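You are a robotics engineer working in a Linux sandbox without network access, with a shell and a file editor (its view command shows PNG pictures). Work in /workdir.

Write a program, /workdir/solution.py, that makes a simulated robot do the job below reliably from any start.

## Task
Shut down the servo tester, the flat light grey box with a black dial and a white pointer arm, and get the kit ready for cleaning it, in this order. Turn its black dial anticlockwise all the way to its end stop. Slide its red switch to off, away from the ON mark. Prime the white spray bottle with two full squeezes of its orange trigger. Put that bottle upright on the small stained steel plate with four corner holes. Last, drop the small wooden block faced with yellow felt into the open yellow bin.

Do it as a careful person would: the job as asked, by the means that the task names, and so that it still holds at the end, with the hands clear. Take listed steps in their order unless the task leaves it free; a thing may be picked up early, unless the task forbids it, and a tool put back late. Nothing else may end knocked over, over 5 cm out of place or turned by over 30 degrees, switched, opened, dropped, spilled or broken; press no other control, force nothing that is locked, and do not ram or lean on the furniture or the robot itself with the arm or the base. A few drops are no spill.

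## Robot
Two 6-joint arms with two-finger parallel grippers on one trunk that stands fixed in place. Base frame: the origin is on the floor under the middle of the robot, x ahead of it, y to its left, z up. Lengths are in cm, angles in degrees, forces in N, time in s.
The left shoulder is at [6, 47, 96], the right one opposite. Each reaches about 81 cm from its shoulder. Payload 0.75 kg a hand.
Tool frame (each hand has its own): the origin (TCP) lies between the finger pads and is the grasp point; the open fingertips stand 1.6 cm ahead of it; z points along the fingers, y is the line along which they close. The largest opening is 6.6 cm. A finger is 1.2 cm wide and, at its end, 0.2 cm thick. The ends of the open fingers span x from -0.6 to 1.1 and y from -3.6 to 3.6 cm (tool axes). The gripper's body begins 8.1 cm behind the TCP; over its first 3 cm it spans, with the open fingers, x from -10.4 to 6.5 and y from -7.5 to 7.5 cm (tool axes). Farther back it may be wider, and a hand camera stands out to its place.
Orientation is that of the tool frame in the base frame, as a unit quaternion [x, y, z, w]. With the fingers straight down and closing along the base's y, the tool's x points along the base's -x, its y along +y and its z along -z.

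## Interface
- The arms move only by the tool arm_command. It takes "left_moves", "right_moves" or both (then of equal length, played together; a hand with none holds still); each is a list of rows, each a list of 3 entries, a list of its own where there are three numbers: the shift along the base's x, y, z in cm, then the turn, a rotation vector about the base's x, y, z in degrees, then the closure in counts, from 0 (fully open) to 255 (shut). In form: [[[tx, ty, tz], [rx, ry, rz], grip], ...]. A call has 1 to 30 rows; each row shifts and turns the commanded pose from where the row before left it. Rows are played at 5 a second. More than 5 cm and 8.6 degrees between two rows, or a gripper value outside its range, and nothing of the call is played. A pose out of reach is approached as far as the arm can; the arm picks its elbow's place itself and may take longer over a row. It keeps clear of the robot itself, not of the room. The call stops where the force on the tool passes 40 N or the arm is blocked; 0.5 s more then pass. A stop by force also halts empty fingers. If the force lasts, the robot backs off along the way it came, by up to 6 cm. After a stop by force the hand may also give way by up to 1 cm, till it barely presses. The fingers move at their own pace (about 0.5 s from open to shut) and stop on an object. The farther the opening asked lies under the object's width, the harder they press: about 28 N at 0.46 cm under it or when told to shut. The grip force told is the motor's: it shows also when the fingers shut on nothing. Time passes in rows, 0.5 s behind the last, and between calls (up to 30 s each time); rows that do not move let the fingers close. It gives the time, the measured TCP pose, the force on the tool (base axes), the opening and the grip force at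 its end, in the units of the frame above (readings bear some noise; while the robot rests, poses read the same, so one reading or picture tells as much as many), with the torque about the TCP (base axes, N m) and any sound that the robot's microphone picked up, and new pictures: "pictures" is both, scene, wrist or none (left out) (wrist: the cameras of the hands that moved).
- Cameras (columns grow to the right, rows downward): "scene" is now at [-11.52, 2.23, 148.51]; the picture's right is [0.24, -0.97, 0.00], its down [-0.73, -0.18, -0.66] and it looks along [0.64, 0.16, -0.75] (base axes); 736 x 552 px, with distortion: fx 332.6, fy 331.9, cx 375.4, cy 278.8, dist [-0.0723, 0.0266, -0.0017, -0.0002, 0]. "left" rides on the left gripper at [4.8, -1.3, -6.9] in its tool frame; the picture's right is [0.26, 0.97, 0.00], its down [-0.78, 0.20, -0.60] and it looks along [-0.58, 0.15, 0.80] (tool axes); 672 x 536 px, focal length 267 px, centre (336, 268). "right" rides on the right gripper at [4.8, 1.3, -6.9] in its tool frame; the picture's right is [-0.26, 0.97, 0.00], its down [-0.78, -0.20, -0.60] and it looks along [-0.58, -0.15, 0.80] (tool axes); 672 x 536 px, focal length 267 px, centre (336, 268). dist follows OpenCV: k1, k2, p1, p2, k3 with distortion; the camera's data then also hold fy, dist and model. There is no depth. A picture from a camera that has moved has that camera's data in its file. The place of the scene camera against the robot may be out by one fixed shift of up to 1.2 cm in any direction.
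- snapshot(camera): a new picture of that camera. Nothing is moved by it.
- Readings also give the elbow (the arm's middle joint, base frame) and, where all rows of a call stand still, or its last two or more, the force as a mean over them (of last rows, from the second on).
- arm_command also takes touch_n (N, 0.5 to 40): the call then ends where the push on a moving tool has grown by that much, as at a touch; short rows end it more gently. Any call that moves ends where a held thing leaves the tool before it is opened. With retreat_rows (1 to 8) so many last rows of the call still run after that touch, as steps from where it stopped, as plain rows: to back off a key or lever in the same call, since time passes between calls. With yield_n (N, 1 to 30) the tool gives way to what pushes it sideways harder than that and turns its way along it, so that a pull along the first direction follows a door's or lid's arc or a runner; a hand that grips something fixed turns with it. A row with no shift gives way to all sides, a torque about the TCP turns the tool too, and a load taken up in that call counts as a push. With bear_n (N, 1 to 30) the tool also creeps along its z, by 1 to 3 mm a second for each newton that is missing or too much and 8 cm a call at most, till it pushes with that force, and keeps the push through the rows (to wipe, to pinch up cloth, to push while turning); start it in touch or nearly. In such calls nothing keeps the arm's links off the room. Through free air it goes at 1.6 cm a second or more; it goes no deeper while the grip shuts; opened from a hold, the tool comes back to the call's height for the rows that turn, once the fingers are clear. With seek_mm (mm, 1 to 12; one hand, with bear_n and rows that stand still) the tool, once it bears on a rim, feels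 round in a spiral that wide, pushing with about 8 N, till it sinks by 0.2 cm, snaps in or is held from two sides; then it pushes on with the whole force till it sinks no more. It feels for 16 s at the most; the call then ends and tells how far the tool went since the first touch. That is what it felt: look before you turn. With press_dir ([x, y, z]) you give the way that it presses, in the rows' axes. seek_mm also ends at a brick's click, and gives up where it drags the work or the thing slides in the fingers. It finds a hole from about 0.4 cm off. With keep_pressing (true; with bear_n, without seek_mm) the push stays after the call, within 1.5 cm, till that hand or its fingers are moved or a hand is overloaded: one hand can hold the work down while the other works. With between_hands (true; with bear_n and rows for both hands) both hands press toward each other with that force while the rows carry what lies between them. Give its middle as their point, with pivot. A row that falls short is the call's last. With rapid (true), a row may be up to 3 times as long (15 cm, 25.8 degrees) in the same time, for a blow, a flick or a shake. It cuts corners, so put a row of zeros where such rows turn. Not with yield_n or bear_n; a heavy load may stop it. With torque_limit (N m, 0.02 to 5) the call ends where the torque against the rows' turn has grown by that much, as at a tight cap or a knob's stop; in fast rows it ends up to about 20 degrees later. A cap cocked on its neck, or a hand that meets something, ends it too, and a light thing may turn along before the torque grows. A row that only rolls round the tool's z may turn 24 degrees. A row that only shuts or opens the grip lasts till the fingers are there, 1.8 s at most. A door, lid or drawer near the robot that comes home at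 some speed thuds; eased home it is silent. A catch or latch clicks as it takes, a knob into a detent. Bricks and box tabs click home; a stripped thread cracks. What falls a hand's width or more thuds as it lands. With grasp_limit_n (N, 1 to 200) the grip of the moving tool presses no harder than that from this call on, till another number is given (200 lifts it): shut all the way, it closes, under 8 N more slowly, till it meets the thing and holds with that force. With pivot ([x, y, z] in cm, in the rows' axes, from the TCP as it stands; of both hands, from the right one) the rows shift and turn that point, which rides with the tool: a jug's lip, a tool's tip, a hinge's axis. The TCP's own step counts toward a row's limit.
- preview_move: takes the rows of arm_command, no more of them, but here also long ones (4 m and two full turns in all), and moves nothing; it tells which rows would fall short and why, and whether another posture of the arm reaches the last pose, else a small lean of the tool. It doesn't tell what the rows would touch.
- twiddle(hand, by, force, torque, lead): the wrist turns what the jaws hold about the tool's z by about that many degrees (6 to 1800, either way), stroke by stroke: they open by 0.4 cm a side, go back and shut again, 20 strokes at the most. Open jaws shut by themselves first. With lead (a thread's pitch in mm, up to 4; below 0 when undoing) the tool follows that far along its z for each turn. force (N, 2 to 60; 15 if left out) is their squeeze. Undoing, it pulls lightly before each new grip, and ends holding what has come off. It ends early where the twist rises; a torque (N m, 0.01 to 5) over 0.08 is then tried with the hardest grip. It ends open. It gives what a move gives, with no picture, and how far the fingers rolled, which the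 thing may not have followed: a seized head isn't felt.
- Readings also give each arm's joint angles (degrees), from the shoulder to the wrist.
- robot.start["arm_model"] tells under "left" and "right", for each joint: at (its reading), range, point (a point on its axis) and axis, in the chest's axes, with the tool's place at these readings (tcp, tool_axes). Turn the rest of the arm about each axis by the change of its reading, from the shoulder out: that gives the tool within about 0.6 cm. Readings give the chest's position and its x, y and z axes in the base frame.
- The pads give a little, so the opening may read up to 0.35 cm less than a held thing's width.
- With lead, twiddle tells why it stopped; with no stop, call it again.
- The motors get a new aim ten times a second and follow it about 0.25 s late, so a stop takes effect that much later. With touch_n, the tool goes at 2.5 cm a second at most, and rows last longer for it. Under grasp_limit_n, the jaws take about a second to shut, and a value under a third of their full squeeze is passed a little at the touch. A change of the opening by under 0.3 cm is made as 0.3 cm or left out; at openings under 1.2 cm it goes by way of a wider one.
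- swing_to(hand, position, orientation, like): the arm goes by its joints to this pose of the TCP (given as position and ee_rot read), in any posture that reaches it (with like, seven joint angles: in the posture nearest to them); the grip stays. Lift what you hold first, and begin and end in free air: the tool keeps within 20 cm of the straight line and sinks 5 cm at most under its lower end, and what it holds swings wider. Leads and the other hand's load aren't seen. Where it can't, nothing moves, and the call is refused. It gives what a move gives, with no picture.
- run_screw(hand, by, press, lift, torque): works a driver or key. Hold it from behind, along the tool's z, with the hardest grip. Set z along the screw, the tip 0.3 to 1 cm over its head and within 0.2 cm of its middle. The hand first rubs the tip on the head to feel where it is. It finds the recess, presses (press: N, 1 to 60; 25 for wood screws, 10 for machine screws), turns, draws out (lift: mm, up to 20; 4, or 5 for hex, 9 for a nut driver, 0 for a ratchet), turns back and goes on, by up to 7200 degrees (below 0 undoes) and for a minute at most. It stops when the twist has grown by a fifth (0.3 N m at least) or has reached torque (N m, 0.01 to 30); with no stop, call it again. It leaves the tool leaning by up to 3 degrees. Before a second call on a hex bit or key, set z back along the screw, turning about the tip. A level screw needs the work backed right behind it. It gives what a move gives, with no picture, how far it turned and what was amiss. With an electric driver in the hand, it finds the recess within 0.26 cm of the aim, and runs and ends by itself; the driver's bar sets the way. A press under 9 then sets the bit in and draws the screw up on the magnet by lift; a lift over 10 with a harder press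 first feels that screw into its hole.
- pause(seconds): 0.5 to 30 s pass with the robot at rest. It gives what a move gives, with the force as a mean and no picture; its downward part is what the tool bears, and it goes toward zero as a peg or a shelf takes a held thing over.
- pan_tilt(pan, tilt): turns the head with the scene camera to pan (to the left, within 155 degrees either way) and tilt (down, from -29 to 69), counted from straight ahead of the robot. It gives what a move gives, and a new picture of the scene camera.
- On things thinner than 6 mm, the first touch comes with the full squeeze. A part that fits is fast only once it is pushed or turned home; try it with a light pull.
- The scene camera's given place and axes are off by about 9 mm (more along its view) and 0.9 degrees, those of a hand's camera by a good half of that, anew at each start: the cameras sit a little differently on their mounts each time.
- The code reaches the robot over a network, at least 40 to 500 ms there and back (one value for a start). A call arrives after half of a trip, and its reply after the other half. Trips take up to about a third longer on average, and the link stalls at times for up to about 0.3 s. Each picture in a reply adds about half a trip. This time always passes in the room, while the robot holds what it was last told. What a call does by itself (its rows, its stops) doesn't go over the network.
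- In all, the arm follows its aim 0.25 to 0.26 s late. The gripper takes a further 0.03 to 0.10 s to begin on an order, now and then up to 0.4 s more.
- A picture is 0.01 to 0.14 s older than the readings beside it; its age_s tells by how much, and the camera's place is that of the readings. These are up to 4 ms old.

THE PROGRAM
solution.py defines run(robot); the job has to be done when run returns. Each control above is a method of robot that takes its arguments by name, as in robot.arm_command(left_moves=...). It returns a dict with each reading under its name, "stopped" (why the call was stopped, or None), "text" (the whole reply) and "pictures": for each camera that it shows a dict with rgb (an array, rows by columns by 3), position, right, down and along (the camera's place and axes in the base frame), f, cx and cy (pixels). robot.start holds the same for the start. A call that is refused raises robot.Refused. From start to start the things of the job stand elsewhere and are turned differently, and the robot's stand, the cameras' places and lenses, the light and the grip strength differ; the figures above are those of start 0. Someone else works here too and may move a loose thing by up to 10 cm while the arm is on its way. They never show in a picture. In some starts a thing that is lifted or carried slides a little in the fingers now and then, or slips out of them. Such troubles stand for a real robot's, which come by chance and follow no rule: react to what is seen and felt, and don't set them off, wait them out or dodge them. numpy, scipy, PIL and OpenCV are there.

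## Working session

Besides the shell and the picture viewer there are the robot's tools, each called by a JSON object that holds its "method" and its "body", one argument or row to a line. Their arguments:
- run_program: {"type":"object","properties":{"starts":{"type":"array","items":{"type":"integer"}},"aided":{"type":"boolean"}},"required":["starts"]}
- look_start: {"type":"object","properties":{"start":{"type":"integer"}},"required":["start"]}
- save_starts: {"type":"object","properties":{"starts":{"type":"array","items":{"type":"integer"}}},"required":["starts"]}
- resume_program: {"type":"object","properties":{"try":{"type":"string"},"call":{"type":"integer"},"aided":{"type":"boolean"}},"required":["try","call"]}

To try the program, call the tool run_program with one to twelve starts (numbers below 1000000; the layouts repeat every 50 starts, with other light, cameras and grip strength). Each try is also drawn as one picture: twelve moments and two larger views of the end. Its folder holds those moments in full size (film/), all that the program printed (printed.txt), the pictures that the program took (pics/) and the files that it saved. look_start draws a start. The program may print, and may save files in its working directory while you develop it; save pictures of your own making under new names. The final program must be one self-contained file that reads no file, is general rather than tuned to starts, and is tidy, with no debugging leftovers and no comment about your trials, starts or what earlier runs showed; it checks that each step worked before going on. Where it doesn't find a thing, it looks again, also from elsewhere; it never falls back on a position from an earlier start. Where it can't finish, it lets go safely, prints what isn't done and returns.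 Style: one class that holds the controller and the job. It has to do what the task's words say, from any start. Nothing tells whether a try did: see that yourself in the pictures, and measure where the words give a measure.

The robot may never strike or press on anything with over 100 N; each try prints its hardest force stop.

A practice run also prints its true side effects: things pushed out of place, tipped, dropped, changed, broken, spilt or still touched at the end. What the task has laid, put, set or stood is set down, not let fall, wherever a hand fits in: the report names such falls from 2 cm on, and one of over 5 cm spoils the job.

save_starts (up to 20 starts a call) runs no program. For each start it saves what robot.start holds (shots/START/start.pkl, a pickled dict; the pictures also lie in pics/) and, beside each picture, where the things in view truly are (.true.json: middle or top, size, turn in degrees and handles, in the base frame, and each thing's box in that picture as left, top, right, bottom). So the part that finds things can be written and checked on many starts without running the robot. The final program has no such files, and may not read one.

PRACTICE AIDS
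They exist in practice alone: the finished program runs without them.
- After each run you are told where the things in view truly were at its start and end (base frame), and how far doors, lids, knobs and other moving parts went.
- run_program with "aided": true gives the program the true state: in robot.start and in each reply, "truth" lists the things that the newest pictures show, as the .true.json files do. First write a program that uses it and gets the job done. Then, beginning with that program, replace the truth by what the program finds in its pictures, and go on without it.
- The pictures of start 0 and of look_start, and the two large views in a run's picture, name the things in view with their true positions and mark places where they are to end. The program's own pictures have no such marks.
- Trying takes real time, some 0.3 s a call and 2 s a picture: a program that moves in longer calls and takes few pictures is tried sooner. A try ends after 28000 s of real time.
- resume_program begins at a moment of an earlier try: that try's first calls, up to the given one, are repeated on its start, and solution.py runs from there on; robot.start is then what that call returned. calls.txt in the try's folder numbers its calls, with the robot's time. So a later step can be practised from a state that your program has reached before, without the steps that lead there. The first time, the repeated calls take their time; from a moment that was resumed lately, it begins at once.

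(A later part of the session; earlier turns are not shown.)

{"method": "run_program", "body": {
  "starts": [300,303,307,312,314,321,326,328],
  "aided": true
}}

```text
start 300: the program ran to its end; ended at 107 s after 81 calls; force stops 0; side effects: none; picture: runs/048_start300/film.png
truly, at the start (base frame, cm): servo dial middle [47.4, -26.1, 94.3], turned to 80.0 degrees (shut 0.0, open 120.0); servo tester switch middle [45.6, -22.6, 93.8], slid to 1.0 (shut 0.0, open 1.0); flux remover bottle trigger middle [40.7, -3.9, 108.0], turned to -0.0 degrees (shut 0.0, open 20.0); flux remover bottle middle [43.4, -2.6, 101.2], turned 25.0 degrees; steel plate middle [52.0, 12.0, 90.2], turned -90.0 degrees; felt block middle [38.5, 18.0, 91.8], turned -8.0 degrees; parts bin middle [40.4, 33.9, 92.6], turned -176.0 degrees; sweep key middle [44.5, -29.2, 93.4], slid to -0.0 (shut 0.0, open 0.2); servo tester middle [48.0, -30.0, 92.7], turned -90.0 degrees; servo horn middle [48.6, -34.8, 95.8], turned to 20.0 degrees (shut -70.0, open 70.0)
truly, at the end (base frame, cm): servo dial middle [47.4, -26.1, 94.3], turned to 80.0 degrees (shut 0.0, open 120.0); servo tester switch middle [45.6, -22.6, 93.8], slid to 1.0 (shut 0.0, open 1.0); flux remover bottle trigger middle [40.7, -3.9, 108.0], turned to -0.0 degrees (shut 0.0, open 20.0); flux remover bottle middle [43.4, -2.6, 101.2], turned 25.0 degrees; steel plate middle [52.0, 12.0, 90.2], turned -90.0 degrees; felt block middle [39.8, 33.8, 92.2], turned 5.0 degrees; parts bin middle [40.4, 33.9, 92.6], turned -176.0 degrees; sanding block middle [44.0, 56.0, 91.5], turned -85.0 degrees; servo horn middle [48.6, -34.8, 95.8], turned to 20.0 degrees (shut -70.0, open 70.0); sweep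 key middle [44.5, -29.2, 93.4], slid to -0.0 (shut 0.0, open 0.2); servo tester middle [48.0, -30.0, 92.7], turned -90.0 degrees; printed panel middle [57.0, 56.0, 90.6], turned -87.0 degrees; spare fuse middle [63.0, -50.5, 91.8], turned -90.0 degrees; spare fuse middle [63.0, -55.0, 91.8], turned -90.0 degrees; wire brush middle [41.5, -82.0, 92.0], turned -88.0 degrees; test key middle [62.9, -41.0, 93.0], slid to -0.0 (shut 0.0, open 0.2)
truly, parts that move: servo dial turns from 0 (shut) to 120 (open) degrees: 80 at the start, 80 to 80 on the way, 80 at the end; servo tester switch slides from 0 (shut) to 10 (open) mm: 10 at the start, 10 to 10 on the way, 10 at the end; flux remover bottle trigger turns from 0 (shut) to 20 (open) degrees: -0 at the start, -0 to -0 on the way, -0 at the end; sweep key slides from 0 (shut) to 2 (open) mm: -0 at the start, -0 to -0 on the way, -0 at the end; servo horn turns from -70 (shut) to 70 (open) degrees: 20 at the start, 20 to 20 on the way, 20 at the end; test key slides from 0 (shut) to 2 (open) mm: -0 at the start, -0 to -0 on the way, -0 at the end; vice jaw slides from 0 (shut) to 80 (open) mm: 0 at the start, 0 to 0 on the way, 0 at the end; output key slides from 0 (shut) to 2 (open) mm: -0 at the start, -0 to -0 on the way, -0 at the end
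Setback (drop the block into the bin): the block is not where it was
Setback (drop the block into the bin): test drop
All done.

start 303: the program ran to its end; ended at 82 s after 68 calls; force stops 0; side effects: none; picture: runs/048_start303/film.png
truly, at the start (base frame, cm): servo dial middle [42.4, -31.1, 94.3], turned to 80.0 degrees (shut 0.0, open 120.0); servo tester switch middle [40.6, -27.6, 93.8], slid to 1.0 (shut 0.0, open 1.0); flux remover bottle trigger middle [40.3, -6.9, 108.0], turned to -0.0 degrees (shut 0.0, open 20.0); flux remover bottle middle [38.7, -9.5, 101.2], turned -121.0 degrees; steel plate middle [47.0, 7.0, 90.2], turned -90.0 degrees; felt block middle [36.6, 8.6, 91.8], turned -15.0 degrees; parts bin middle [35.6, 25.2, 92.6], turned 98.0 degrees; sanding block middle [39.0, 51.0, 91.5], turned -85.0 degrees; sweep key middle [39.5, -34.2, 93.4], slid to -0.0 (shut 0.0, open 0.2); vice jaw middle [31.1, 72.0, 97.0], slid to 0.0 (shut 0.0, open 8.0); servo tester middle [43.0, -35.0, 92.7], turned -90.0 degrees; servo horn middle [43.6, -39.8, 95.8], turned to 20.1 degrees (shut -70.0, open 70.0); vice screw bar middle [23.6, 72.0, 94.6], turned to 0.0 degrees (shut 0.0, open 200.0); printed panel middle [52.0, 51.0, 90.6], turned -87.0 degrees; servo middle [60.7, 53.0, 92.0], turned -96.0 degrees; servo middle [60.7, 60.5, 92.0], turned -88.0 degrees
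truly, at the end (base frame, cm): servo dial middle [42.4, -31.1, 94.3], turned to 80.0 degrees (shut 0.0, open 120.0); servo tester switch middle [40.6, -27.6, 93.8], slid to 1.0 (shut 0.0, open 1.0); flux remover bottle trigger middle [40.3, -6.9, 108.0], turned to -0.0 degrees (shut 0.0, open 20.0); flux remover bottle middle [38.7, -9.5, 101.2], turned -121.0 degrees; steel plate middle [47.0, 7.0, 90.2], turned -90.0 degrees; felt block middle [36.6, 25.7, 92.2], turned -82.0 degrees; parts bin middle [35.6, 25.2, 92.6], turned 98.0 degrees; sanding block middle [39.0, 51.0, 91.5], turned -85.0 degrees; vice jaw middle [31.1, 72.0, 97.0], slid to 0.0 (shut 0.0, open 8.0); servo horn middle [43.6, -39.8, 95.8], turned to 20.0 degrees (shut -70.0, open 70.0); vice screw bar middle [23.6, 72.0, 94.6], turned to 0.0 degrees (shut 0.0, open 200.0); sweep key middle [39.5, -34.2, 93.4], slid to -0.0 (shut 0.0, open 0.2); servo tester middle [43.0, -35.0, 92.7], turned -90.0 degrees; printed panel middle [52.0, 51.0, 90.6], turned -87.0 degrees; test key middle [57.9, -46.0, 93.0], slid to -0.0 (shut 0.0, open 0.2); spare fuse middle [58.0, -55.5, 91.8], turned -90.0 degrees
truly, parts that move: servo dial turns from 0 (shut) to 120 (open) degrees: 80 at the start, 80 to 80 on the way, 80 at the end; servo tester switch slides from 0 (shut) to 10 (open) mm: 10 at the start, 10 to 10 on the way, 10 at the end; flux remover bottle trigger turns from 0 (shut) to 20 (open) degrees: -0 at the start, -0 to -0 on the way, -0 at the end; sweep key slides from 0 (shut) to 2 (open) mm: -0 at the start, -0 to -0 on the way, -0 at the end; vice jaw slides from 0 (shut) to 80 (open) mm: 0 at the start, 0 to 0 on the way, 0 at the end; servo horn turns from -70 (shut) to 70 (open)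 degrees: 20.1 at the start, 20 to 20.1 on the way, 20 at the end; vice screw bar turns from 0 (shut) to 200 (open) degrees: 0 at the start, 0 to 0 on the way, 0 at the end; test key slides from 0 (shut) to 2 (open) mm: -0 at the start, -0 to -0 on the way, -0 at the end
Setback (drop the block into the bin): test drop
All done.

start 307: the program ran to its end; ended at 83 s after 60 calls; force stops 0; side effects: none; picture: runs/048_start307/film.png
truly, at the start (base frame, cm): servo dial middle [42.4, -31.1, 94.3], turned to 80.0 degrees (shut 0.0, open 120.0); servo tester switch middle [40.6, -27.6, 93.8], slid to 1.0 (shut 0.0, open 1.0); flux remover bottle trigger middle [46.5, -13.7, 108.0], turned to -0.0 degrees (shut 0.0, open 20.0); flux remover bottle middle [48.7, -15.8, 101.2], turned -44.0 degrees; steel plate middle [43.1, 0.7, 90.2], turned 35.0 degrees; felt block middle [34.0, 16.6, 91.8], turned -35.0 degrees; parts bin middle [47.3, 27.5, 92.6], turned -144.0 degrees; sanding block middle [39.0, 51.0, 91.5], turned -85.0 degrees; sweep key middle [39.5, -34.2, 93.4], slid to -0.0 (shut 0.0, open 0.2); vice jaw middle [31.1, 72.0, 97.0], slid to 0.0 (shut 0.0, open 8.0); servo tester middle [43.0, -35.0, 92.7], turned -90.0 degrees; servo horn middle [43.6, -39.8, 95.8], turned to 20.1 degrees (shut -70.0, open 70.0); vice screw bar middle [23.6, 72.0, 94.6], turned to 0.0 degrees (shut 0.0, open 200.0); printed panel middle [52.0, 51.0, 90.6], turned -87.0 degrees; servo middle [60.6, 53.0, 92.0], turned -96.0 degrees; servo middle [60.6, 60.5, 92.0], turned -88.0 degrees
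truly, at the end (base frame, cm): servo dial middle [42.4, -31.1, 94.3], turned to 80.0 degrees (shut 0.0, open 120.0); servo tester switch middle [40.6, -27.6, 93.8], slid to 1.0 (shut 0.0, open 1.0); flux remover bottle trigger middle [46.5, -13.7, 108.0], turned to -0.0 degrees (shut 0.0, open 20.0); flux remover bottle middle [48.7, -15.8, 101.2], turned -44.0 degrees; steel plate middle [43.1, 0.7, 90.2], turned 35.0 degrees; felt block middle [47.6, 26.7, 92.6], turned 27.0 degrees; parts bin middle [47.3, 27.5, 92.6], turned -145.0 degrees; sanding block middle [39.0, 51.0, 91.5], turned -85.0 degrees; vice jaw middle [31.1, 72.0, 97.0], slid to 0.0 (shut 0.0, open 8.0); servo horn middle [43.6, -39.8, 95.8], turned to 20.0 degrees (shut -70.0, open 70.0); vice screw bar middle [23.6, 72.0, 94.6], turned to 0.0 degrees (shut 0.0, open 200.0); sweep key middle [39.5, -34.2, 93.4], slid to -0.0 (shut 0.0, open 0.2); servo tester middle [43.0, -35.0, 92.7], turned -90.0 degrees; printed panel middle [52.0, 51.0, 90.6], turned -87.0 degrees; test key middle [57.9, -46.0, 93.0], slid to -0.0 (shut 0.0, open 0.2); spare fuse middle [58.0, -55.5, 91.8], turned -90.0 degrees
truly, parts that move: servo dial turns from 0 (shut) to 120 (open) degrees: 80 at the start, 80 to 80 on the way, 80 at the end; servo tester switch slides from 0 (shut) to 10 (open) mm: 10 at the start, 10 to 10 on the way, 10 at the end; flux remover bottle trigger turns from 0 (shut) to 20 (open) degrees: -0 at the start, -0 to -0 on the way, -0 at the end; sweep key slides from 0 (shut) to 2 (open) mm: -0 at the start, -0 to -0 on the way, -0 at the end; vice jaw slides from 0 (shut) to 80 (open) mm: 0 at the start, 0 to 0 on the way, 0 at the end; servo horn turns from -70 (shut) to 70 (open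) degrees: 20.1 at the start, 20 to 20.1 on the way, 20 at the end; vice screw bar turns from 0 (shut) to 200 (open) degrees: 0 at the start, 0 to 0 on the way, 0 at the end; test key slides from 0 (shut) to 2 (open) mm: -0 at the start, -0 to -0 on the way, -0 at the end
Setback (drop the block into the bin): test drop
All done.

start 312: the program ran to its end; ended at 178 s after 117 calls; force stops 0; side effects: none; picture: runs/048_start312/film.png
truly, at the start (base frame, cm): servo dial middle [42.4, -31.1, 94.3], turned to 80.0 degrees (shut 0.0, open 120.0); servo tester switch middle [40.6, -27.6, 93.8], slid to 1.0 (shut 0.0, open 1.0); flux remover bottle trigger middle [32.6, -14.7, 108.0], turned to -0.0 degrees (shut 0.0, open 20.0); flux remover bottle middle [32.7, -17.8, 101.2], turned -88.0 degrees; steel plate middle [47.0, 7.0, 90.2], turned -90.0 degrees; felt block middle [37.1, -4.8, 91.8], turned 122.0 degrees; parts bin middle [37.5, 22.0, 92.6], turned -37.0 degrees; sweep key middle [39.5, -34.2, 93.4], slid to -0.0 (shut 0.0, open 0.2); sanding block middle [39.0, 51.0, 91.5], turned -85.0 degrees; servo horn middle [43.6, -39.8, 95.8], turned to 20.1 degrees (shut -70.0, open 70.0); servo tester middle [43.0, -35.0, 92.7], turned -90.0 degrees; vice jaw middle [31.1, 72.0, 97.0], slid to 0.0 (shut 0.0, open 8.0); vice screw bar middle [23.6, 72.0, 94.6], turned to 0.0 degrees (shut 0.0, open 200.0); printed panel middle [52.0, 51.0, 90.6], turned -87.0 degrees; servo middle [60.6, 53.0, 92.0], turned -96.0 degrees; test key middle [57.9, -46.0, 93.0], slid to -0.0 (shut 0.0, open 0.2)
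truly, at the end (base frame, cm): servo dial middle [42.4, -31.1, 94.3], turned to 80.0 degrees (shut 0.0, open 120.0); servo tester switch middle [40.6, -27.6, 93.8], slid to 1.0 (shut 0.0, open 1.0); flux remover bottle trigger middle [32.6, -14.7, 108.0], turned to -0.0 degrees (shut 0.0, open 20.0); flux remover bottle middle [32.7, -17.8, 101.2], turned -88.0 degrees; steel plate middle [47.0, 7.0, 90.2], turned -90.0 degrees; felt block middle [38.7, 21.6, 92.2], turned 144.0 degrees; parts bin middle [37.5, 22.0, 92.6], turned -37.0 degrees; sanding block middle [39.0, 51.0, 91.5], turned -85.0 degrees; vice jaw middle [31.1, 72.0, 97.0], slid to 0.0 (shut 0.0, open 8.0); servo horn middle [43.6, -39.8, 95.8], turned to 20.0 degrees (shut -70.0, open 70.0); vice screw bar middle [23.6, 72.0, 94.6], turned to 0.0 degrees (shut 0.0, open 200.0); sweep key middle [39.5, -34.2, 93.4], slid to -0.0 (shut 0.0, open 0.2); servo tester middle [43.0, -35.0, 92.7], turned -90.0 degrees; printed panel middle [52.0, 51.0, 90.6], turned -87.0 degrees; test key middle [57.9, -46.0, 93.0], slid to -0.0 (shut 0.0, open 0.2); spare fuse middle [58.0, -55.5, 91.8], turned -90.0 degrees
truly, parts that move: servo dial turns from 0 (shut) to 120 (open) degrees: 80 at the start, 80 to 80 on the way, 80 at the end; servo tester switch slides from 0 (shut) to 10 (open) mm: 10 at the start, 10 to 10 on the way, 10 at the end; flux remover bottle trigger turns from 0 (shut) to 20 (open) degrees: -0 at the start, -0 to -0 on the way, -0 at the end; sweep key slides from 0 (shut) to 2 (open) mm: -0 at the start, -0 to -0 on the way, -0 at the end; servo horn turns from -70 (shut) to 70 (open) degrees: 20.1 at the start, 20 to 20.1 on the way, 20 at the end; vice jaw slides from 0 (shut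) to 80 (open) mm: 0 at the start, 0 to 0 on the way, 0 at the end; vice screw bar turns from 0 (shut) to 200 (open) degrees: 0 at the start, 0 to 0 on the way, 0 at the end; test key slides from 0 (shut) to 2 (open) mm: -0 at the start, -0 to -0 on the way, -0 at the end
Setback (drop the block into the bin): the block is not where it was
Setback (drop the block into the bin): test drop
Setback (drop the block into the bin): stopped in row 4 (left hand): the held thing left the tool; the commanded pose is now the measured one
All done.

start 314: the program ran to its end; ended at 87 s after 68 calls; force stops 0; side effects: none; picture: runs/048_start314/film.png
truly, at the start (base frame, cm): servo dial middle [37.4, -36.1, 94.3], turned to 80.0 degrees (shut 0.0, open 120.0); servo tester switch middle [35.6, -32.6, 93.8], slid to 1.0 (shut 0.0, open 1.0); flux remover bottle middle [47.2, -11.2, 101.2], turned 175.0 degrees; steel plate middle [42.0, 2.0, 90.2], turned -90.0 degrees; felt block middle [30.5, 5.7, 91.8], turned -19.0 degrees; parts bin middle [40.8, 24.2, 92.6], turned 83.0 degrees; sanding block middle [34.0, 46.0, 91.5], turned -85.0 degrees; sweep key middle [34.5, -39.2, 93.4], slid to -0.0 (shut 0.0, open 0.2); servo horn middle [38.6, -44.8, 95.8], turned to 20.1 degrees (shut -70.0, open 70.0); vice jaw middle [26.1, 67.0, 97.0], slid to 0.0 (shut 0.0, open 8.0); servo tester middle [38.0, -40.0, 92.7], turned -90.0 degrees; printed panel middle [47.0, 46.0, 90.6], turned -87.0 degrees; vice screw bar middle [18.6, 67.0, 94.6], turned to 0.0 degrees (shut 0.0, open 200.0); servo middle [55.7, 48.0, 92.0], turned -96.0 degrees; servo middle [55.7, 55.5, 92.0], turned -88.0 degrees; servo middle [55.7, 63.0, 92.0], turned -80.0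 degrees
truly, at the end (base frame, cm): servo dial middle [37.4, -36.1, 94.3], turned to 80.0 degrees (shut 0.0, open 120.0); servo tester switch middle [35.6, -32.6, 93.8], slid to 1.0 (shut 0.0, open 1.0); flux remover bottle trigger middle [50.3, -11.4, 108.0], turned to -0.0 degrees (shut 0.0, open 20.0); flux remover bottle middle [47.2, -11.2, 101.2], turned 175.0 degrees; steel plate middle [42.0, 2.0, 90.2], turned -90.0 degrees; felt block middle [40.0, 22.8, 92.2], turned -101.0 degrees; parts bin middle [40.8, 24.2, 92.6], turned 83.0 degrees; servo horn middle [38.6, -44.8, 95.8], turned to 20.0 degrees (shut -70.0, open 70.0); vice jaw middle [26.1, 67.0, 97.0], slid to 0.0 (shut 0.0, open 8.0); sanding block middle [34.0, 46.0, 91.5], turned -85.0 degrees; sweep key middle [34.5, -39.2, 93.4], slid to -0.0 (shut 0.0, open 0.2); vice screw bar middle [18.6, 67.0, 94.6], turned to 0.0 degrees (shut 0.0, open 200.0); servo tester middle [38.0, -40.0, 92.7], turned -90.0 degrees; printed panel middle [47.0, 46.0, 90.6], turned -87.0 degrees; test key middle [52.9, -51.0, 93.0], slid to -0.0 (shut 0.0, open 0.2); spare fuse middle [53.0, -60.5, 91.8], turned -90.0 degrees
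truly, parts that move: servo dial turns from 0 (shut) to 120 (open) degrees: 80 at the start, 80 to 80 on the way, 80 at the end; servo tester switch slides from 0 (shut) to 10 (open) mm: 10 at the start, 10 to 10 on the way, 10 at the end; sweep key slides from 0 (shut) to 2 (open) mm: -0 at the start, -0 to -0 on the way, -0 at the end; servo horn turns from -70 (shut) to 70 (open) degrees: 20.1 at the start, 20 to 20.1 on the way, 20 at the end; vice jaw slides from 0 (shut) to 80 (open) mm: 0 at the start, 0 to 0 on the way, 0 at the end; vice screw bar turns from 0 (shut) to 200 (open) degrees: 0 at the start, 0 to 0 on the way, 0 at the end; test key slides from 0 (shut) to 2 (open) mm: -0 at the start, -0 to -0 on the way, -0 at the end; voltage dial turns from 0 (shut) to 120 (open) degrees: 0 at the start, 0 to 0 on the way, 0 at the end
Setback (drop the block into the bin): test drop
All done.

start 321: the program ran to its end; ended at 86 s after 69 calls; force stops 0; side effects: none; picture: runs/048_start321/film.png
truly, at the start (base frame, cm): servo dial middle [47.4, -36.1, 94.3], turned to 80.0 degrees (shut 0.0, open 120.0); servo tester switch middle [45.6, -32.6, 93.8], slid to 1.0 (shut 0.0, open 1.0); flux remover bottle trigger middle [57.5, -21.3, 108.0], turned to -0.0 degrees (shut 0.0, open 20.0); flux remover bottle middle [54.7, -20.0, 101.2], turned 157.0 degrees; steel plate middle [48.4, -4.7, 90.2], turned 27.0 degrees; felt block middle [39.5, 14.8, 91.8], turned 104.0 degrees; parts bin middle [48.5, 27.0, 92.6], turned -157.0 degrees; sanding block middle [44.0, 46.0, 91.5], turned -85.0 degrees; vice jaw middle [36.1, 67.0, 97.0], slid to 0.0 (shut 0.0, open 8.0); vice screw bar middle [28.6, 67.0, 94.6], turned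 to 0.0 degrees (shut 0.0, open 200.0); sweep key middle [44.5, -39.2, 93.4], slid to -0.0 (shut 0.0, open 0.2); servo tester middle [48.0, -40.0, 92.7], turned -90.0 degrees; printed panel middle [57.0, 46.0, 90.6], turned -87.0 degrees; servo horn middle [48.6, -44.8, 95.8], turned to 20.1 degrees (shut -70.0, open 70.0); servo middle [65.6, 48.0, 92.0], turned -96.0 degrees; servo middle [65.6, 55.5, 92.0], turned -88.0 degrees
truly, at the end (base frame, cm): servo dial middle [47.4, -36.1, 94.3], turned to 80.0 degrees (shut 0.0, open 120.0); servo tester switch middle [45.6, -32.6, 93.8], slid to 1.0 (shut 0.0, open 1.0); flux remover bottle middle [54.7, -20.0, 101.2], turned 157.0 degrees; steel plate middle [48.4, -4.7, 90.2], turned 27.0 degrees; felt block middle [47.8, 27.0, 92.2], turned 25.0 degrees; parts bin middle [48.5, 27.0, 92.6], turned -157.0 degrees; vice jaw middle [36.1, 67.0, 97.0], slid to 0.0 (shut 0.0, open 8.0); vice screw bar middle [28.6, 67.0, 94.6], turned to 0.0 degrees (shut 0.0, open 200.0); servo horn middle [48.6, -44.8, 95.8], turned to 20.0 degrees (shut -70.0, open 70.0); sanding block middle [44.0, 46.0, 91.5], turned -85.0 degrees; sweep key middle [44.5, -39.2, 93.4], slid to -0.0 (shut 0.0, open 0.2); servo tester middle [48.0, -40.0, 92.7], turned -90.0 degrees; printed panel middle [57.0, 46.0, 90.6], turned -87.0 degrees; test key middle [62.9, -51.0, 93.0], slid to -0.0 (shut 0.0, open 0.2); spare fuse middle [63.0, -60.5, 91.8], turned -90.0 degrees
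truly, parts that move: servo dial turns from 0 (shut) to 120 (open) degrees: 80 at the start, 80 to 80 on the way, 80 at the end; servo tester switch slides from 0 (shut) to 10 (open) mm: 10 at the start, 10 to 10 on the way, 10 at the end; flux remover bottle trigger turns from 0 (shut) to 20 (open) degrees: -0 at the start, -0 to -0 on the way, -0 at the end; vice jaw slides from 0 (shut) to 80 (open) mm: 0 at the start, 0 to 0 on the way, 0 at the end; vice screw bar turns from 0 (shut) to 200 (open) degrees: 0 at the start, 0 to 0 on the way, 0 at the end; sweep key slides from 0 (shut) to 2 (open) mm: -0 at the start, -0 to -0 on the way, -0 at the end; servo horn turns from -70 (shut) to 70 (open) degrees: 20.1 at the start, 20 to 20.1 on the way, 20 at the end; test key slides from 0 (shut) to 2 (open) mm: -0 at the start, -0 to -0 on the way, -0 at the end
Setback (drop the block into the bin): test drop
All done.

start 326: the program ran to its end; ended at 72 s after 57 calls; force stops 0; side effects: none; picture: runs/048_start326/film.png
truly, at the start (base frame, cm): servo dial middle [47.4, -26.1, 94.3], turned to 80.0 degrees (shut 0.0, open 120.0); servo tester switch middle [45.6, -22.6, 93.8], slid to 1.0 (shut 0.0, open 1.0); flux remover bottle trigger middle [53.3, -5.5, 108.0], turned to -0.0 degrees (shut 0.0, open 20.0); flux remover bottle middle [51.1, -7.6, 101.2], turned -136.0 degrees; steel plate middle [52.0, 12.0, 90.2], turned -90.0 degrees; felt block middle [40.9, 16.4, 91.8], turned 153.0 degrees; parts bin middle [47.6, 30.5, 92.6], turned 105.0 degrees; sweep key middle [44.5, -29.2, 93.4], slid to -0.0 (shut 0.0, open 0.2); sanding block middle [44.0, 56.0, 91.5], turned -85.0 degrees; servo horn middle [48.6, -34.8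, 95.8], turned to 20.1 degrees (shut -70.0, open 70.0); servo tester middle [48.0, -30.0, 92.7], turned -90.0 degrees; vice jaw middle [36.1, 77.0, 97.0], slid to 0.0 (shut 0.0, open 8.0); vice screw bar middle [28.6, 77.0, 94.6], turned to 0.0 degrees (shut 0.0, open 200.0); printed panel middle [57.0, 56.0, 90.6], turned -87.0 degrees; servo middle [65.6, 58.0, 92.0], turned -96.0 degrees
truly, at the end (base frame, cm): servo dial middle [47.4, -26.1, 94.3], turned to 80.0 degrees (shut 0.0, open 120.0); servo tester switch middle [45.6, -22.6, 93.8], slid to 1.0 (shut 0.0, open 1.0); flux remover bottle trigger middle [53.3, -5.5, 108.0], turned to -0.0 degrees (shut 0.0, open 20.0); flux remover bottle middle [51.1, -7.6, 101.2], turned -136.0 degrees; steel plate middle [52.0, 12.0, 90.2], turned -90.0 degrees; felt block middle [47.9, 30.0, 92.2], turned 105.0 degrees; parts bin middle [47.6, 30.5, 92.6], turned 105.0 degrees; sanding block middle [44.0, 56.0, 91.5], turned -85.0 degrees; servo horn middle [48.6, -34.8, 95.8], turned to 20.0 degrees (shut -70.0, open 70.0); sweep key middle [44.5, -29.2, 93.4], slid to -0.0 (shut 0.0, open 0.2); servo tester middle [48.0, -30.0, 92.7], turned -90.0 degrees; printed panel middle [57.0, 56.0, 90.6], turned -87.0 degrees; spare fuse middle [63.0, -50.5, 91.8], turned -90.0 degrees; spare fuse middle [63.0, -55.0, 91.8], turned -90.0 degrees; wire brush middle [41.5, -82.0, 92.0], turned -88.0 degrees; test key middle [62.9, -41.0, 93.0], slid to -0.0 (shut 0.0, open 0.2)
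truly, parts that move: servo dial turns from 0 (shut) to 120 (open) degrees: 80 at the start, 80 to 80 on the way, 80 at the end; servo tester switch slides from 0 (shut) to 10 (open) mm: 10 at the start, 10 to 10 on the way, 10 at the end; flux remover bottle trigger turns from 0 (shut) to 20 (open) degrees: -0 at the start, -0 to -0 on the way, -0 at the end; sweep key slides from 0 (shut) to 2 (open) mm: -0 at the start, -0 to -0 on the way, -0 at the end; servo horn turns from -70 (shut) to 70 (open) degrees: 20.1 at the start, 20 to 20.1 on the way, 20 at the end; vice jaw slides from 0 (shut) to 80 (open) mm: 0 at the start, 0 to 0 on the way, 0 at the end; vice screw bar turns from 0 (shut) to 200 (open) degrees: 0 at the start, 0 to 0 on the way, 0 at the end; test key slides from 0 (shut) to 2 (open) mm: -0 at the start, -0 to -0 on the way, -0 at the end
Setback (drop the block into the bin): test drop
All done.

start 328: the program ran to its end; ended at 86 s after 67 calls; force stops 0; side effects: none; picture: runs/048_start328/film.png
truly, at the start (base frame, cm): servo dial middle [47.4, -26.1, 94.3], turned to 80.0 degrees (shut 0.0, open 120.0); servo tester switch middle [45.6, -22.6, 93.8], slid to 1.0 (shut 0.0, open 1.0); flux remover bottle trigger middle [55.4, -4.9, 108.0], turned to -0.0 degrees (shut 0.0, open 20.0); flux remover bottle middle [58.3, -5.9, 101.2], turned -17.0 degrees; steel plate middle [52.0, 12.0, 90.2], turned -90.0 degrees; felt block middle [40.7, 9.8, 91.8], turned 168.0 degrees; parts bin middle [42.7, 26.4, 92.6], turned -21.0 degrees; sanding block middle [44.0, 56.0, 91.5], turned -85.0 degrees; sweep key middle [44.5, -29.2, 93.4], slid to -0.0 (shut 0.0, open 0.2); vice jaw middle [36.1, 77.0, 97.0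], slid to 0.0 (shut 0.0, open 8.0); vice screw bar middle [28.6, 77.0, 94.6], turned to 0.0 degrees (shut 0.0, open 200.0); servo tester middle [48.0, -30.0, 92.7], turned -90.0 degrees; servo horn middle [48.6, -34.8, 95.8], turned to 20.1 degrees (shut -70.0, open 70.0); printed panel middle [57.0, 56.0, 90.6], turned -87.0 degrees; servo middle [65.6, 58.0, 92.0], turned -96.0 degrees
truly, at the end (base frame, cm): servo dial middle [47.4, -26.1, 94.3], turned to 80.0 degrees (shut 0.0, open 120.0); servo tester switch middle [45.6, -22.6, 93.8], slid to 1.0 (shut 0.0, open 1.0); flux remover bottle trigger middle [55.4, -4.9, 108.0], turned to -0.0 degrees (shut 0.0, open 20.0); flux remover bottle middle [58.3, -5.9, 101.2], turned -17.0 degrees; steel plate middle [52.0, 12.0, 90.2], turned -90.0 degrees; felt block middle [41.3, 27.6, 92.2], turned 161.0 degrees; parts bin middle [42.6, 26.5, 92.6], turned -21.0 degrees; sanding block middle [44.0, 56.0, 91.5], turned -85.0 degrees; servo horn middle [48.6, -34.8, 95.8], turned to 20.0 degrees (shut -70.0, open 70.0); sweep key middle [44.5, -29.2, 93.4], slid to -0.0 (shut 0.0, open 0.2); printed panel middle [57.0, 56.0, 90.6], turned -87.0 degrees; servo tester middle [48.0, -30.0, 92.7], turned -90.0 degrees; wire brush middle [41.5, -82.0, 92.0], turned -88.0 degrees; spare fuse middle [63.0, -50.5, 91.8], turned -90.0 degrees; spare fuse middle [63.0, -55.0, 91.8], turned -90.0 degrees; spare fuse middle [63.0, -59.5, 91.8], turned -90.0 degrees
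truly, parts that move: servo dial turns from 0 (shut) to 120 (open) degrees: 80 at the start, 80 to 80 on the way, 80 at the end; servo tester switch slides from 0 (shut) to 10 (open) mm: 10 at the start, 10 to 10 on the way, 10 at the end; flux remover bottle trigger turns from 0 (shut) to 20 (open) degrees: -0 at the start, -0 to -0 on the way, -0 at the end; sweep key slides from 0 (shut) to 2 (open) mm: -0 at the start, -0 to -0 on the way, -0 at the end; vice jaw slides from 0 (shut) to 80 (open) mm: 0 at the start, 0 to 0 on the way, 0 at the end; vice screw bar turns from 0 (shut) to 200 (open) degrees: 0 at the start, 0 to 0 on the way, 0 at the end; servo horn turns from -70 (shut) to 70 (open) degrees: 20.1 at the start, 20 to 20.1 on the way, 20 at the end; test key slides from 0 (shut) to 2 (open) mm: -0 at the start, -0 to -0 on the way, -0 at the end
Setback (drop the block into the bin): test drop
All done.
```

```bash
cd /workdir && ls && cat build.sh && ls -d runs/* 2>/dev/null | tail -5; cat f.sh
```

```text
build.sh
crop.py
dev
f.sh
fit_block.png
fit_bottle.png
fit_tester.png
lg.sh
m.png
m2.png
m3.png
mont.py
o1.txt
o2.txt
pics
runs
shots
solution.py
src
src_v1
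src_v2
src_v3
src_v4
src_v5
src_v6
start0
tab.py
#!/bin/bash
cd /workdir
python - "$@" <<'PY'
import sys
r=lambda n:open(f'/workdir/src/{n}.py').read()
s=r('a_base')+'\n\n'+r('b_arm')+'\n\n'+r('c_job')+'\n'+r('d_steps')
if sys.argv[1:2]==['dev']:
    h=open('/workdir/dev/hook.py').read().replace('ONLY = []','ONLY = %r'%sys.argv[2:])
    s+=h+"\n\n_print=print\n_log=open('log.txt','w')\ndef print(*a,**k):\n    k.pop('flush',None); k.pop('file',None); _print(*a,file=_log,flush=True,**k)\n    if str(a[0]).startswith(('Setback','Not done','All done')): _print(*a)\n"
open('/workdir/solution.py','w').write(s); compile(s,'s','exec'); print(len(s.splitlines()),'lines')
PY
runs/048_start312
runs/048_start314
runs/048_start321
runs/048_start326
runs/048_start328
#!/bin/bash
sed -e 's/err//g; s/score //; s/ mount.*//; s/  */ /g; s/\[ /[/g' runs/$1/log.txt
```

```bash
cd /workdir && ./f.sh 048_start312 | cut -c1-220 | tail -70
```

```text
 33.5 [24] look block 0.48 seen 1.00 (0.6 -0.2 0.0 y-0 t0) d [0.03 0.07 0.01 0.23] skew [-0. 0.2 0.3 -0.5 -0.5 -0.3]
 35.4 [26] look block 0.42 seen 1.00 (0.6 -0.2 0.0 y-0 t0) d [0.01 -0.02 0.01 0.12] skew [-0.1 0.2 0.4 -0.4 -1. -0.4]
 40.0 [30] closed in, miss [-0.08 0.02 -0.05] [0. 0.2 -0.1] 
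 42.9 [32] pinch gap 4.42
 [33] MOVED block [41. -11.1 91.9] > [40.8 -11. 94.1] yaw 123.0 > 123.0 0
 44.4 [33] carried, miss [-0.2 0.06 -0.22] [-0.13 -0.05 0.21] q [39.3 62.2] F [-0.9, 1.4, -10.9]
 44.4 [33] lifted 2.3 gap 4.42
 [34] MOVED block [40.8 -11. 94.1] > [40.8 -11. 96.5] yaw 123.0 > 123.0 55
 49.5 [34] carried, miss [0.26 -0.02 0.33] [-0.03 -0.26 0.53] q [43.9 61.5] F [2.3, -4.7, 4.8]
 [35] MOVED block [40.8 -11. 96.5] > [39.7 -12.1 91.8] yaw 123.0 > 135.0 0
Setback (drop the block into the bin): test drop
 60.2 [41] == drop the block into the bin
 60.2 [42] survey 0.6s bottle 0.60 (0.6 -0.5 0.0 y-4 t0) block 0.84 (0.7 -0.2 0.0 y-1 t0) bin 0.82 (-0.1 0.2 0.0 y1 t0) tester 0.40 (1.0 -0.9 0.0 y0 t0) plate 0.53 (0.4 0.1 0.0 y1 t0)
 60.2 [42] plan block left flip -1 cost 8.48 heading -68 lean 56 [55. 17. 96. -136. -17. 130.] goal [42. -2.]
 74.9 [47] look block 0.44 seen 1.00 (0.3 -0.1 0.0 y1 t0) d [-0.38 -0.15 0.02 2.16] skew [0.1 0. 0.2 0.1 -0.3 -0.1]
 77.3 [50] look block 0.39 seen 1.00 (0.3 -0.0 0.0 y1 t0) d [-0.01 0.01 0. 0.13] skew [0. -0. 0.2 0.2 -0.6 -0.1]
 79.1 [52] look block 0.42 seen 1.00 (0.3 -0.1 0.0 y1 t0) d [0.03 -0.01 0.01 0.1 ] skew [-0. -0. 0.3 0.2 -1. -0. ]
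 81.5 [54] closed in, miss [-0.01 -0.07 -0.05] [-0.4 0.1 -0. ] 
 84.3 [56] pinch gap 4.51
 [57] STOPPED stopped in row 4 (left hand): the held thing left the tool; the commanded pose is now the measured one [([39.75, -11.67, 96.36], [1.2, -0.6, -0.2], [58.4, 36.8, 0.0, 69.6, -162.7, -20.2, 158.9])]
Setback (drop the block into the bin): stopped in row 4 (left hand): the held thing left the tool; the commanded pose is now the measured one
 96.5 [63] == drop the block into the bin
 96.5 [64] survey 0.6s bottle 0.60 (0.3 -0.3 0.0 y-4 t0) block 0.81 (0.2 -0.1 0.0 y6 t0) bin 0.82 (-0.5 0.4 0.0 y1 t0) tester 0.41 (0.6 -0.7 0.0 y1 t0) plate 0.56 (0.0 0.3 0.0 y1 t0)
 96.5 [64] plan block left flip 1 cost 6.80 heading -72 lean 48 [54. 20. 84. 25. 32. -34.] goal [36. 1.]
118.5 [68] look block 0.51 seen 1.00 (0.5 -0.0 0.0 y1 t0) d [0.07 0.3 0.01 -5.94] skew [0.2 0.2 0.1 -0.7 0.4 -0.4]
121.1 [71] look block 0.48 seen 1.00 (0.5 -0.0 0.0 y0 t0) d [-0. -0.04 0.01 -0.22] skew [0.3 0.2 0.2 -0.7 0.3 -0.2]
122.6 [73] look block 0.46 seen 1.00 (0.5 -0.1 0.0 y0 t0) d [0.04 0. 0.01 -0.2 ] skew [0.3 0.2 0.2 -0.8 -0. -0.1]
125.3 [75] closed in, miss [0.01 0.08 0.06] [-0. -0.3 0.2] 
128.1 [77] pinch gap 4.56
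 [78] MOVED block [39.9 -12.3 91.9] > [39.9 -12.2 94.1] yaw 107.0 > 107.0 0
129.5 [78] carried, miss [-0.01 0.1 -0.28] [0.12 -0.1 -0.05] q [42.9 55.9] F [-1.1, 2.4, -9.7]
129.5 [78] lifted 2.2 gap 4.54
 [79] MOVED block [39.9 -12.2 94.1] > [35.8 0.9 94.8] yaw 107.0 > 101.0 1
133.2 [79] carried, miss [0.07 -0.09 0.51] [-0.25 0.11 0.25] q [18.4 96.4] F [12.1, -15.6, -2.3]
133.2 [80] load 0.43 seen 0.85 [-0.1 0.1 -0.2 0. 1.2 0.9] 
 [81] MOVED block [35.8 0.9 94.8] > [35.7 0.8 93.4] yaw 101.0 > 101.0 2
134.7 [81] carried, miss [0.14 0. -0.03] [-0.14 -0.12 -0.2 ] q [19.5 98.3] F [2.0, -2.4, 6.3]
135.5 [82] carried, miss [-0.09 0.02 -0.1 ] [-0.1 0.06 -0.01] q [19.8 99.3] F [2.9, -1.9, 5.5]
 [83] MOVED block [35.4 0.8 92.7] > [35.5 0.7 91.8] yaw 102.0 > 101.0 0
137.0 [83] slow move miss [-0.02 0.16 -0.75] gap 4.51
138.5 [84] ROOM True 19s
138.5 [84] -> False
143.5 [87] == drop the block into the bin
143.5 [88] survey 0.5s bottle 0.63 (0.6 -0.3 0.0 y-4 t0) block 1.04 (0.3 0.3 0.0 y2 t0) bin 0.75 (-0.3 0.4 0.0 y0 t0) tester 0.41 (0.9 -0.7 0.0 y1 t0) plate 0.51 (0.3 0.3 0.0 y0 t0)
143.5 [88] plan block left flip 1 cost 0.82 heading -77 lean 15 [54. 23. 60. 6. 82. -24.] goal [37. 22.]
148.4 [92] look block 0.71 seen 1.00 (0.2 -0.3 0.0 y-1 t0) d [0.61 -0.27 0.01 -2.36] skew [0.1 0.3 0.1 -0.7 -0.1 -0.4]
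150.8 [95] look block 0.68 seen 1.00 (0.2 -0.2 0.0 y-1 t0) d [-0.11 0.08 -0. 0.19] skew [0.1 0.3 0.1 -0.8 0. -0.4]
152.2 [97] look block 0.66 seen 1.00 (0.3 -0.0 0.0 y-0 t0) d [-0.17 0.06 -0. 0.1 ] skew [0.2 0.3 0.1 -0.9 0.4 -0.3]
154.5 [99] closed in, miss [-0.01 -0.08 0.03] [-0.1 0.2 -0. ] 
157.3 [101] pinch gap 4.42
 [102] MOVED block [35.5 0.6 91.8] > [35.4 0.7 94.2] yaw 101.0 > 101.0 0
158.8 [102] carried, miss [-0.08 0.12 -0.12] [0. -0.02 -0.16] q [31.1 65.9] F [-1.3, 1.8, -10.2]
158.8 [102] lifted 2.4 gap 4.42
 [103] MOVED block [35.4 0.7 94.2] > [37.3 21.7 101.7] yaw 101.0 > 144.0 1
163.9 [103] carried, miss [0.17 -0.2 0.3 ] [0.08 -0.32 0.35] q [-1.2 98.3] F [13.4, -11.4, 3.3]
163.9 [104] load 0.61 seen 0.83 [0. -0. -0.1 -0.3 3.5 -0.4] 
 [106] MOVED block [37.3 21.7 101.7] > [37.2 24.8 101.8] yaw 144.0 > 144.0 1
165.9 [106] carried, miss [-0.03 0.06 0.07] [-0.22 0.07 -0.03] q [-4.7 102.1] F [13.5, -11.2, 5.2]
165.9 [107] look bin 0.70 seen 0.47 (-0.1 0.1 -0.0 y-0 t0) d [0.12 0.15 -0.01 -0.61] skew [0.2 0.3 -0.1 -0.8 0.5 -0.4]
 [108] MOVED block [37.2 24.8 101.8] > [37.5 22. 98.7] yaw 144.0 > 142.0 4
167.5 [108] carried, miss [0.08 0.08 -0.01] [0.16 0.18 -0.27] q [-2. 105.8] F [2.1, 0.1, 7.4]
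167.5 [109] look bin 0.91 seen 0.30 (-0.0 0.2 -0.0 y-0 t0) d [0.05 0.1 -0. 0.08] skew [0.1 0.3 -0.1 -1. 0.3 -0.4]
 [110] MOVED block [37.5 21.9 98.6] > [37.4 22. 96.5] yaw 142.0 > 143.0 5
168.8 [110] carried, miss [-0.07 0.03 0.13] [0.02 0.08 0.25] q [-1.3 108.6] F [0.8, -1.4, 7.5]
 [111] MOVED block [37.4 22. 96.5] > [38.7 21.6 92.2] yaw 143.0 > 144.0 0
172.7 [114] look bin 0.84 seen 0.99 (0.1 -0.1 -0.0 y-0 t0) d [0.22 -0.16 0. -0.06] skew [-0.1 0.2 -0.1 -0.6 -0.4 -0.6]
 bin_filled True
172.7 [114] -> True
All done.
cpu 41 s
```

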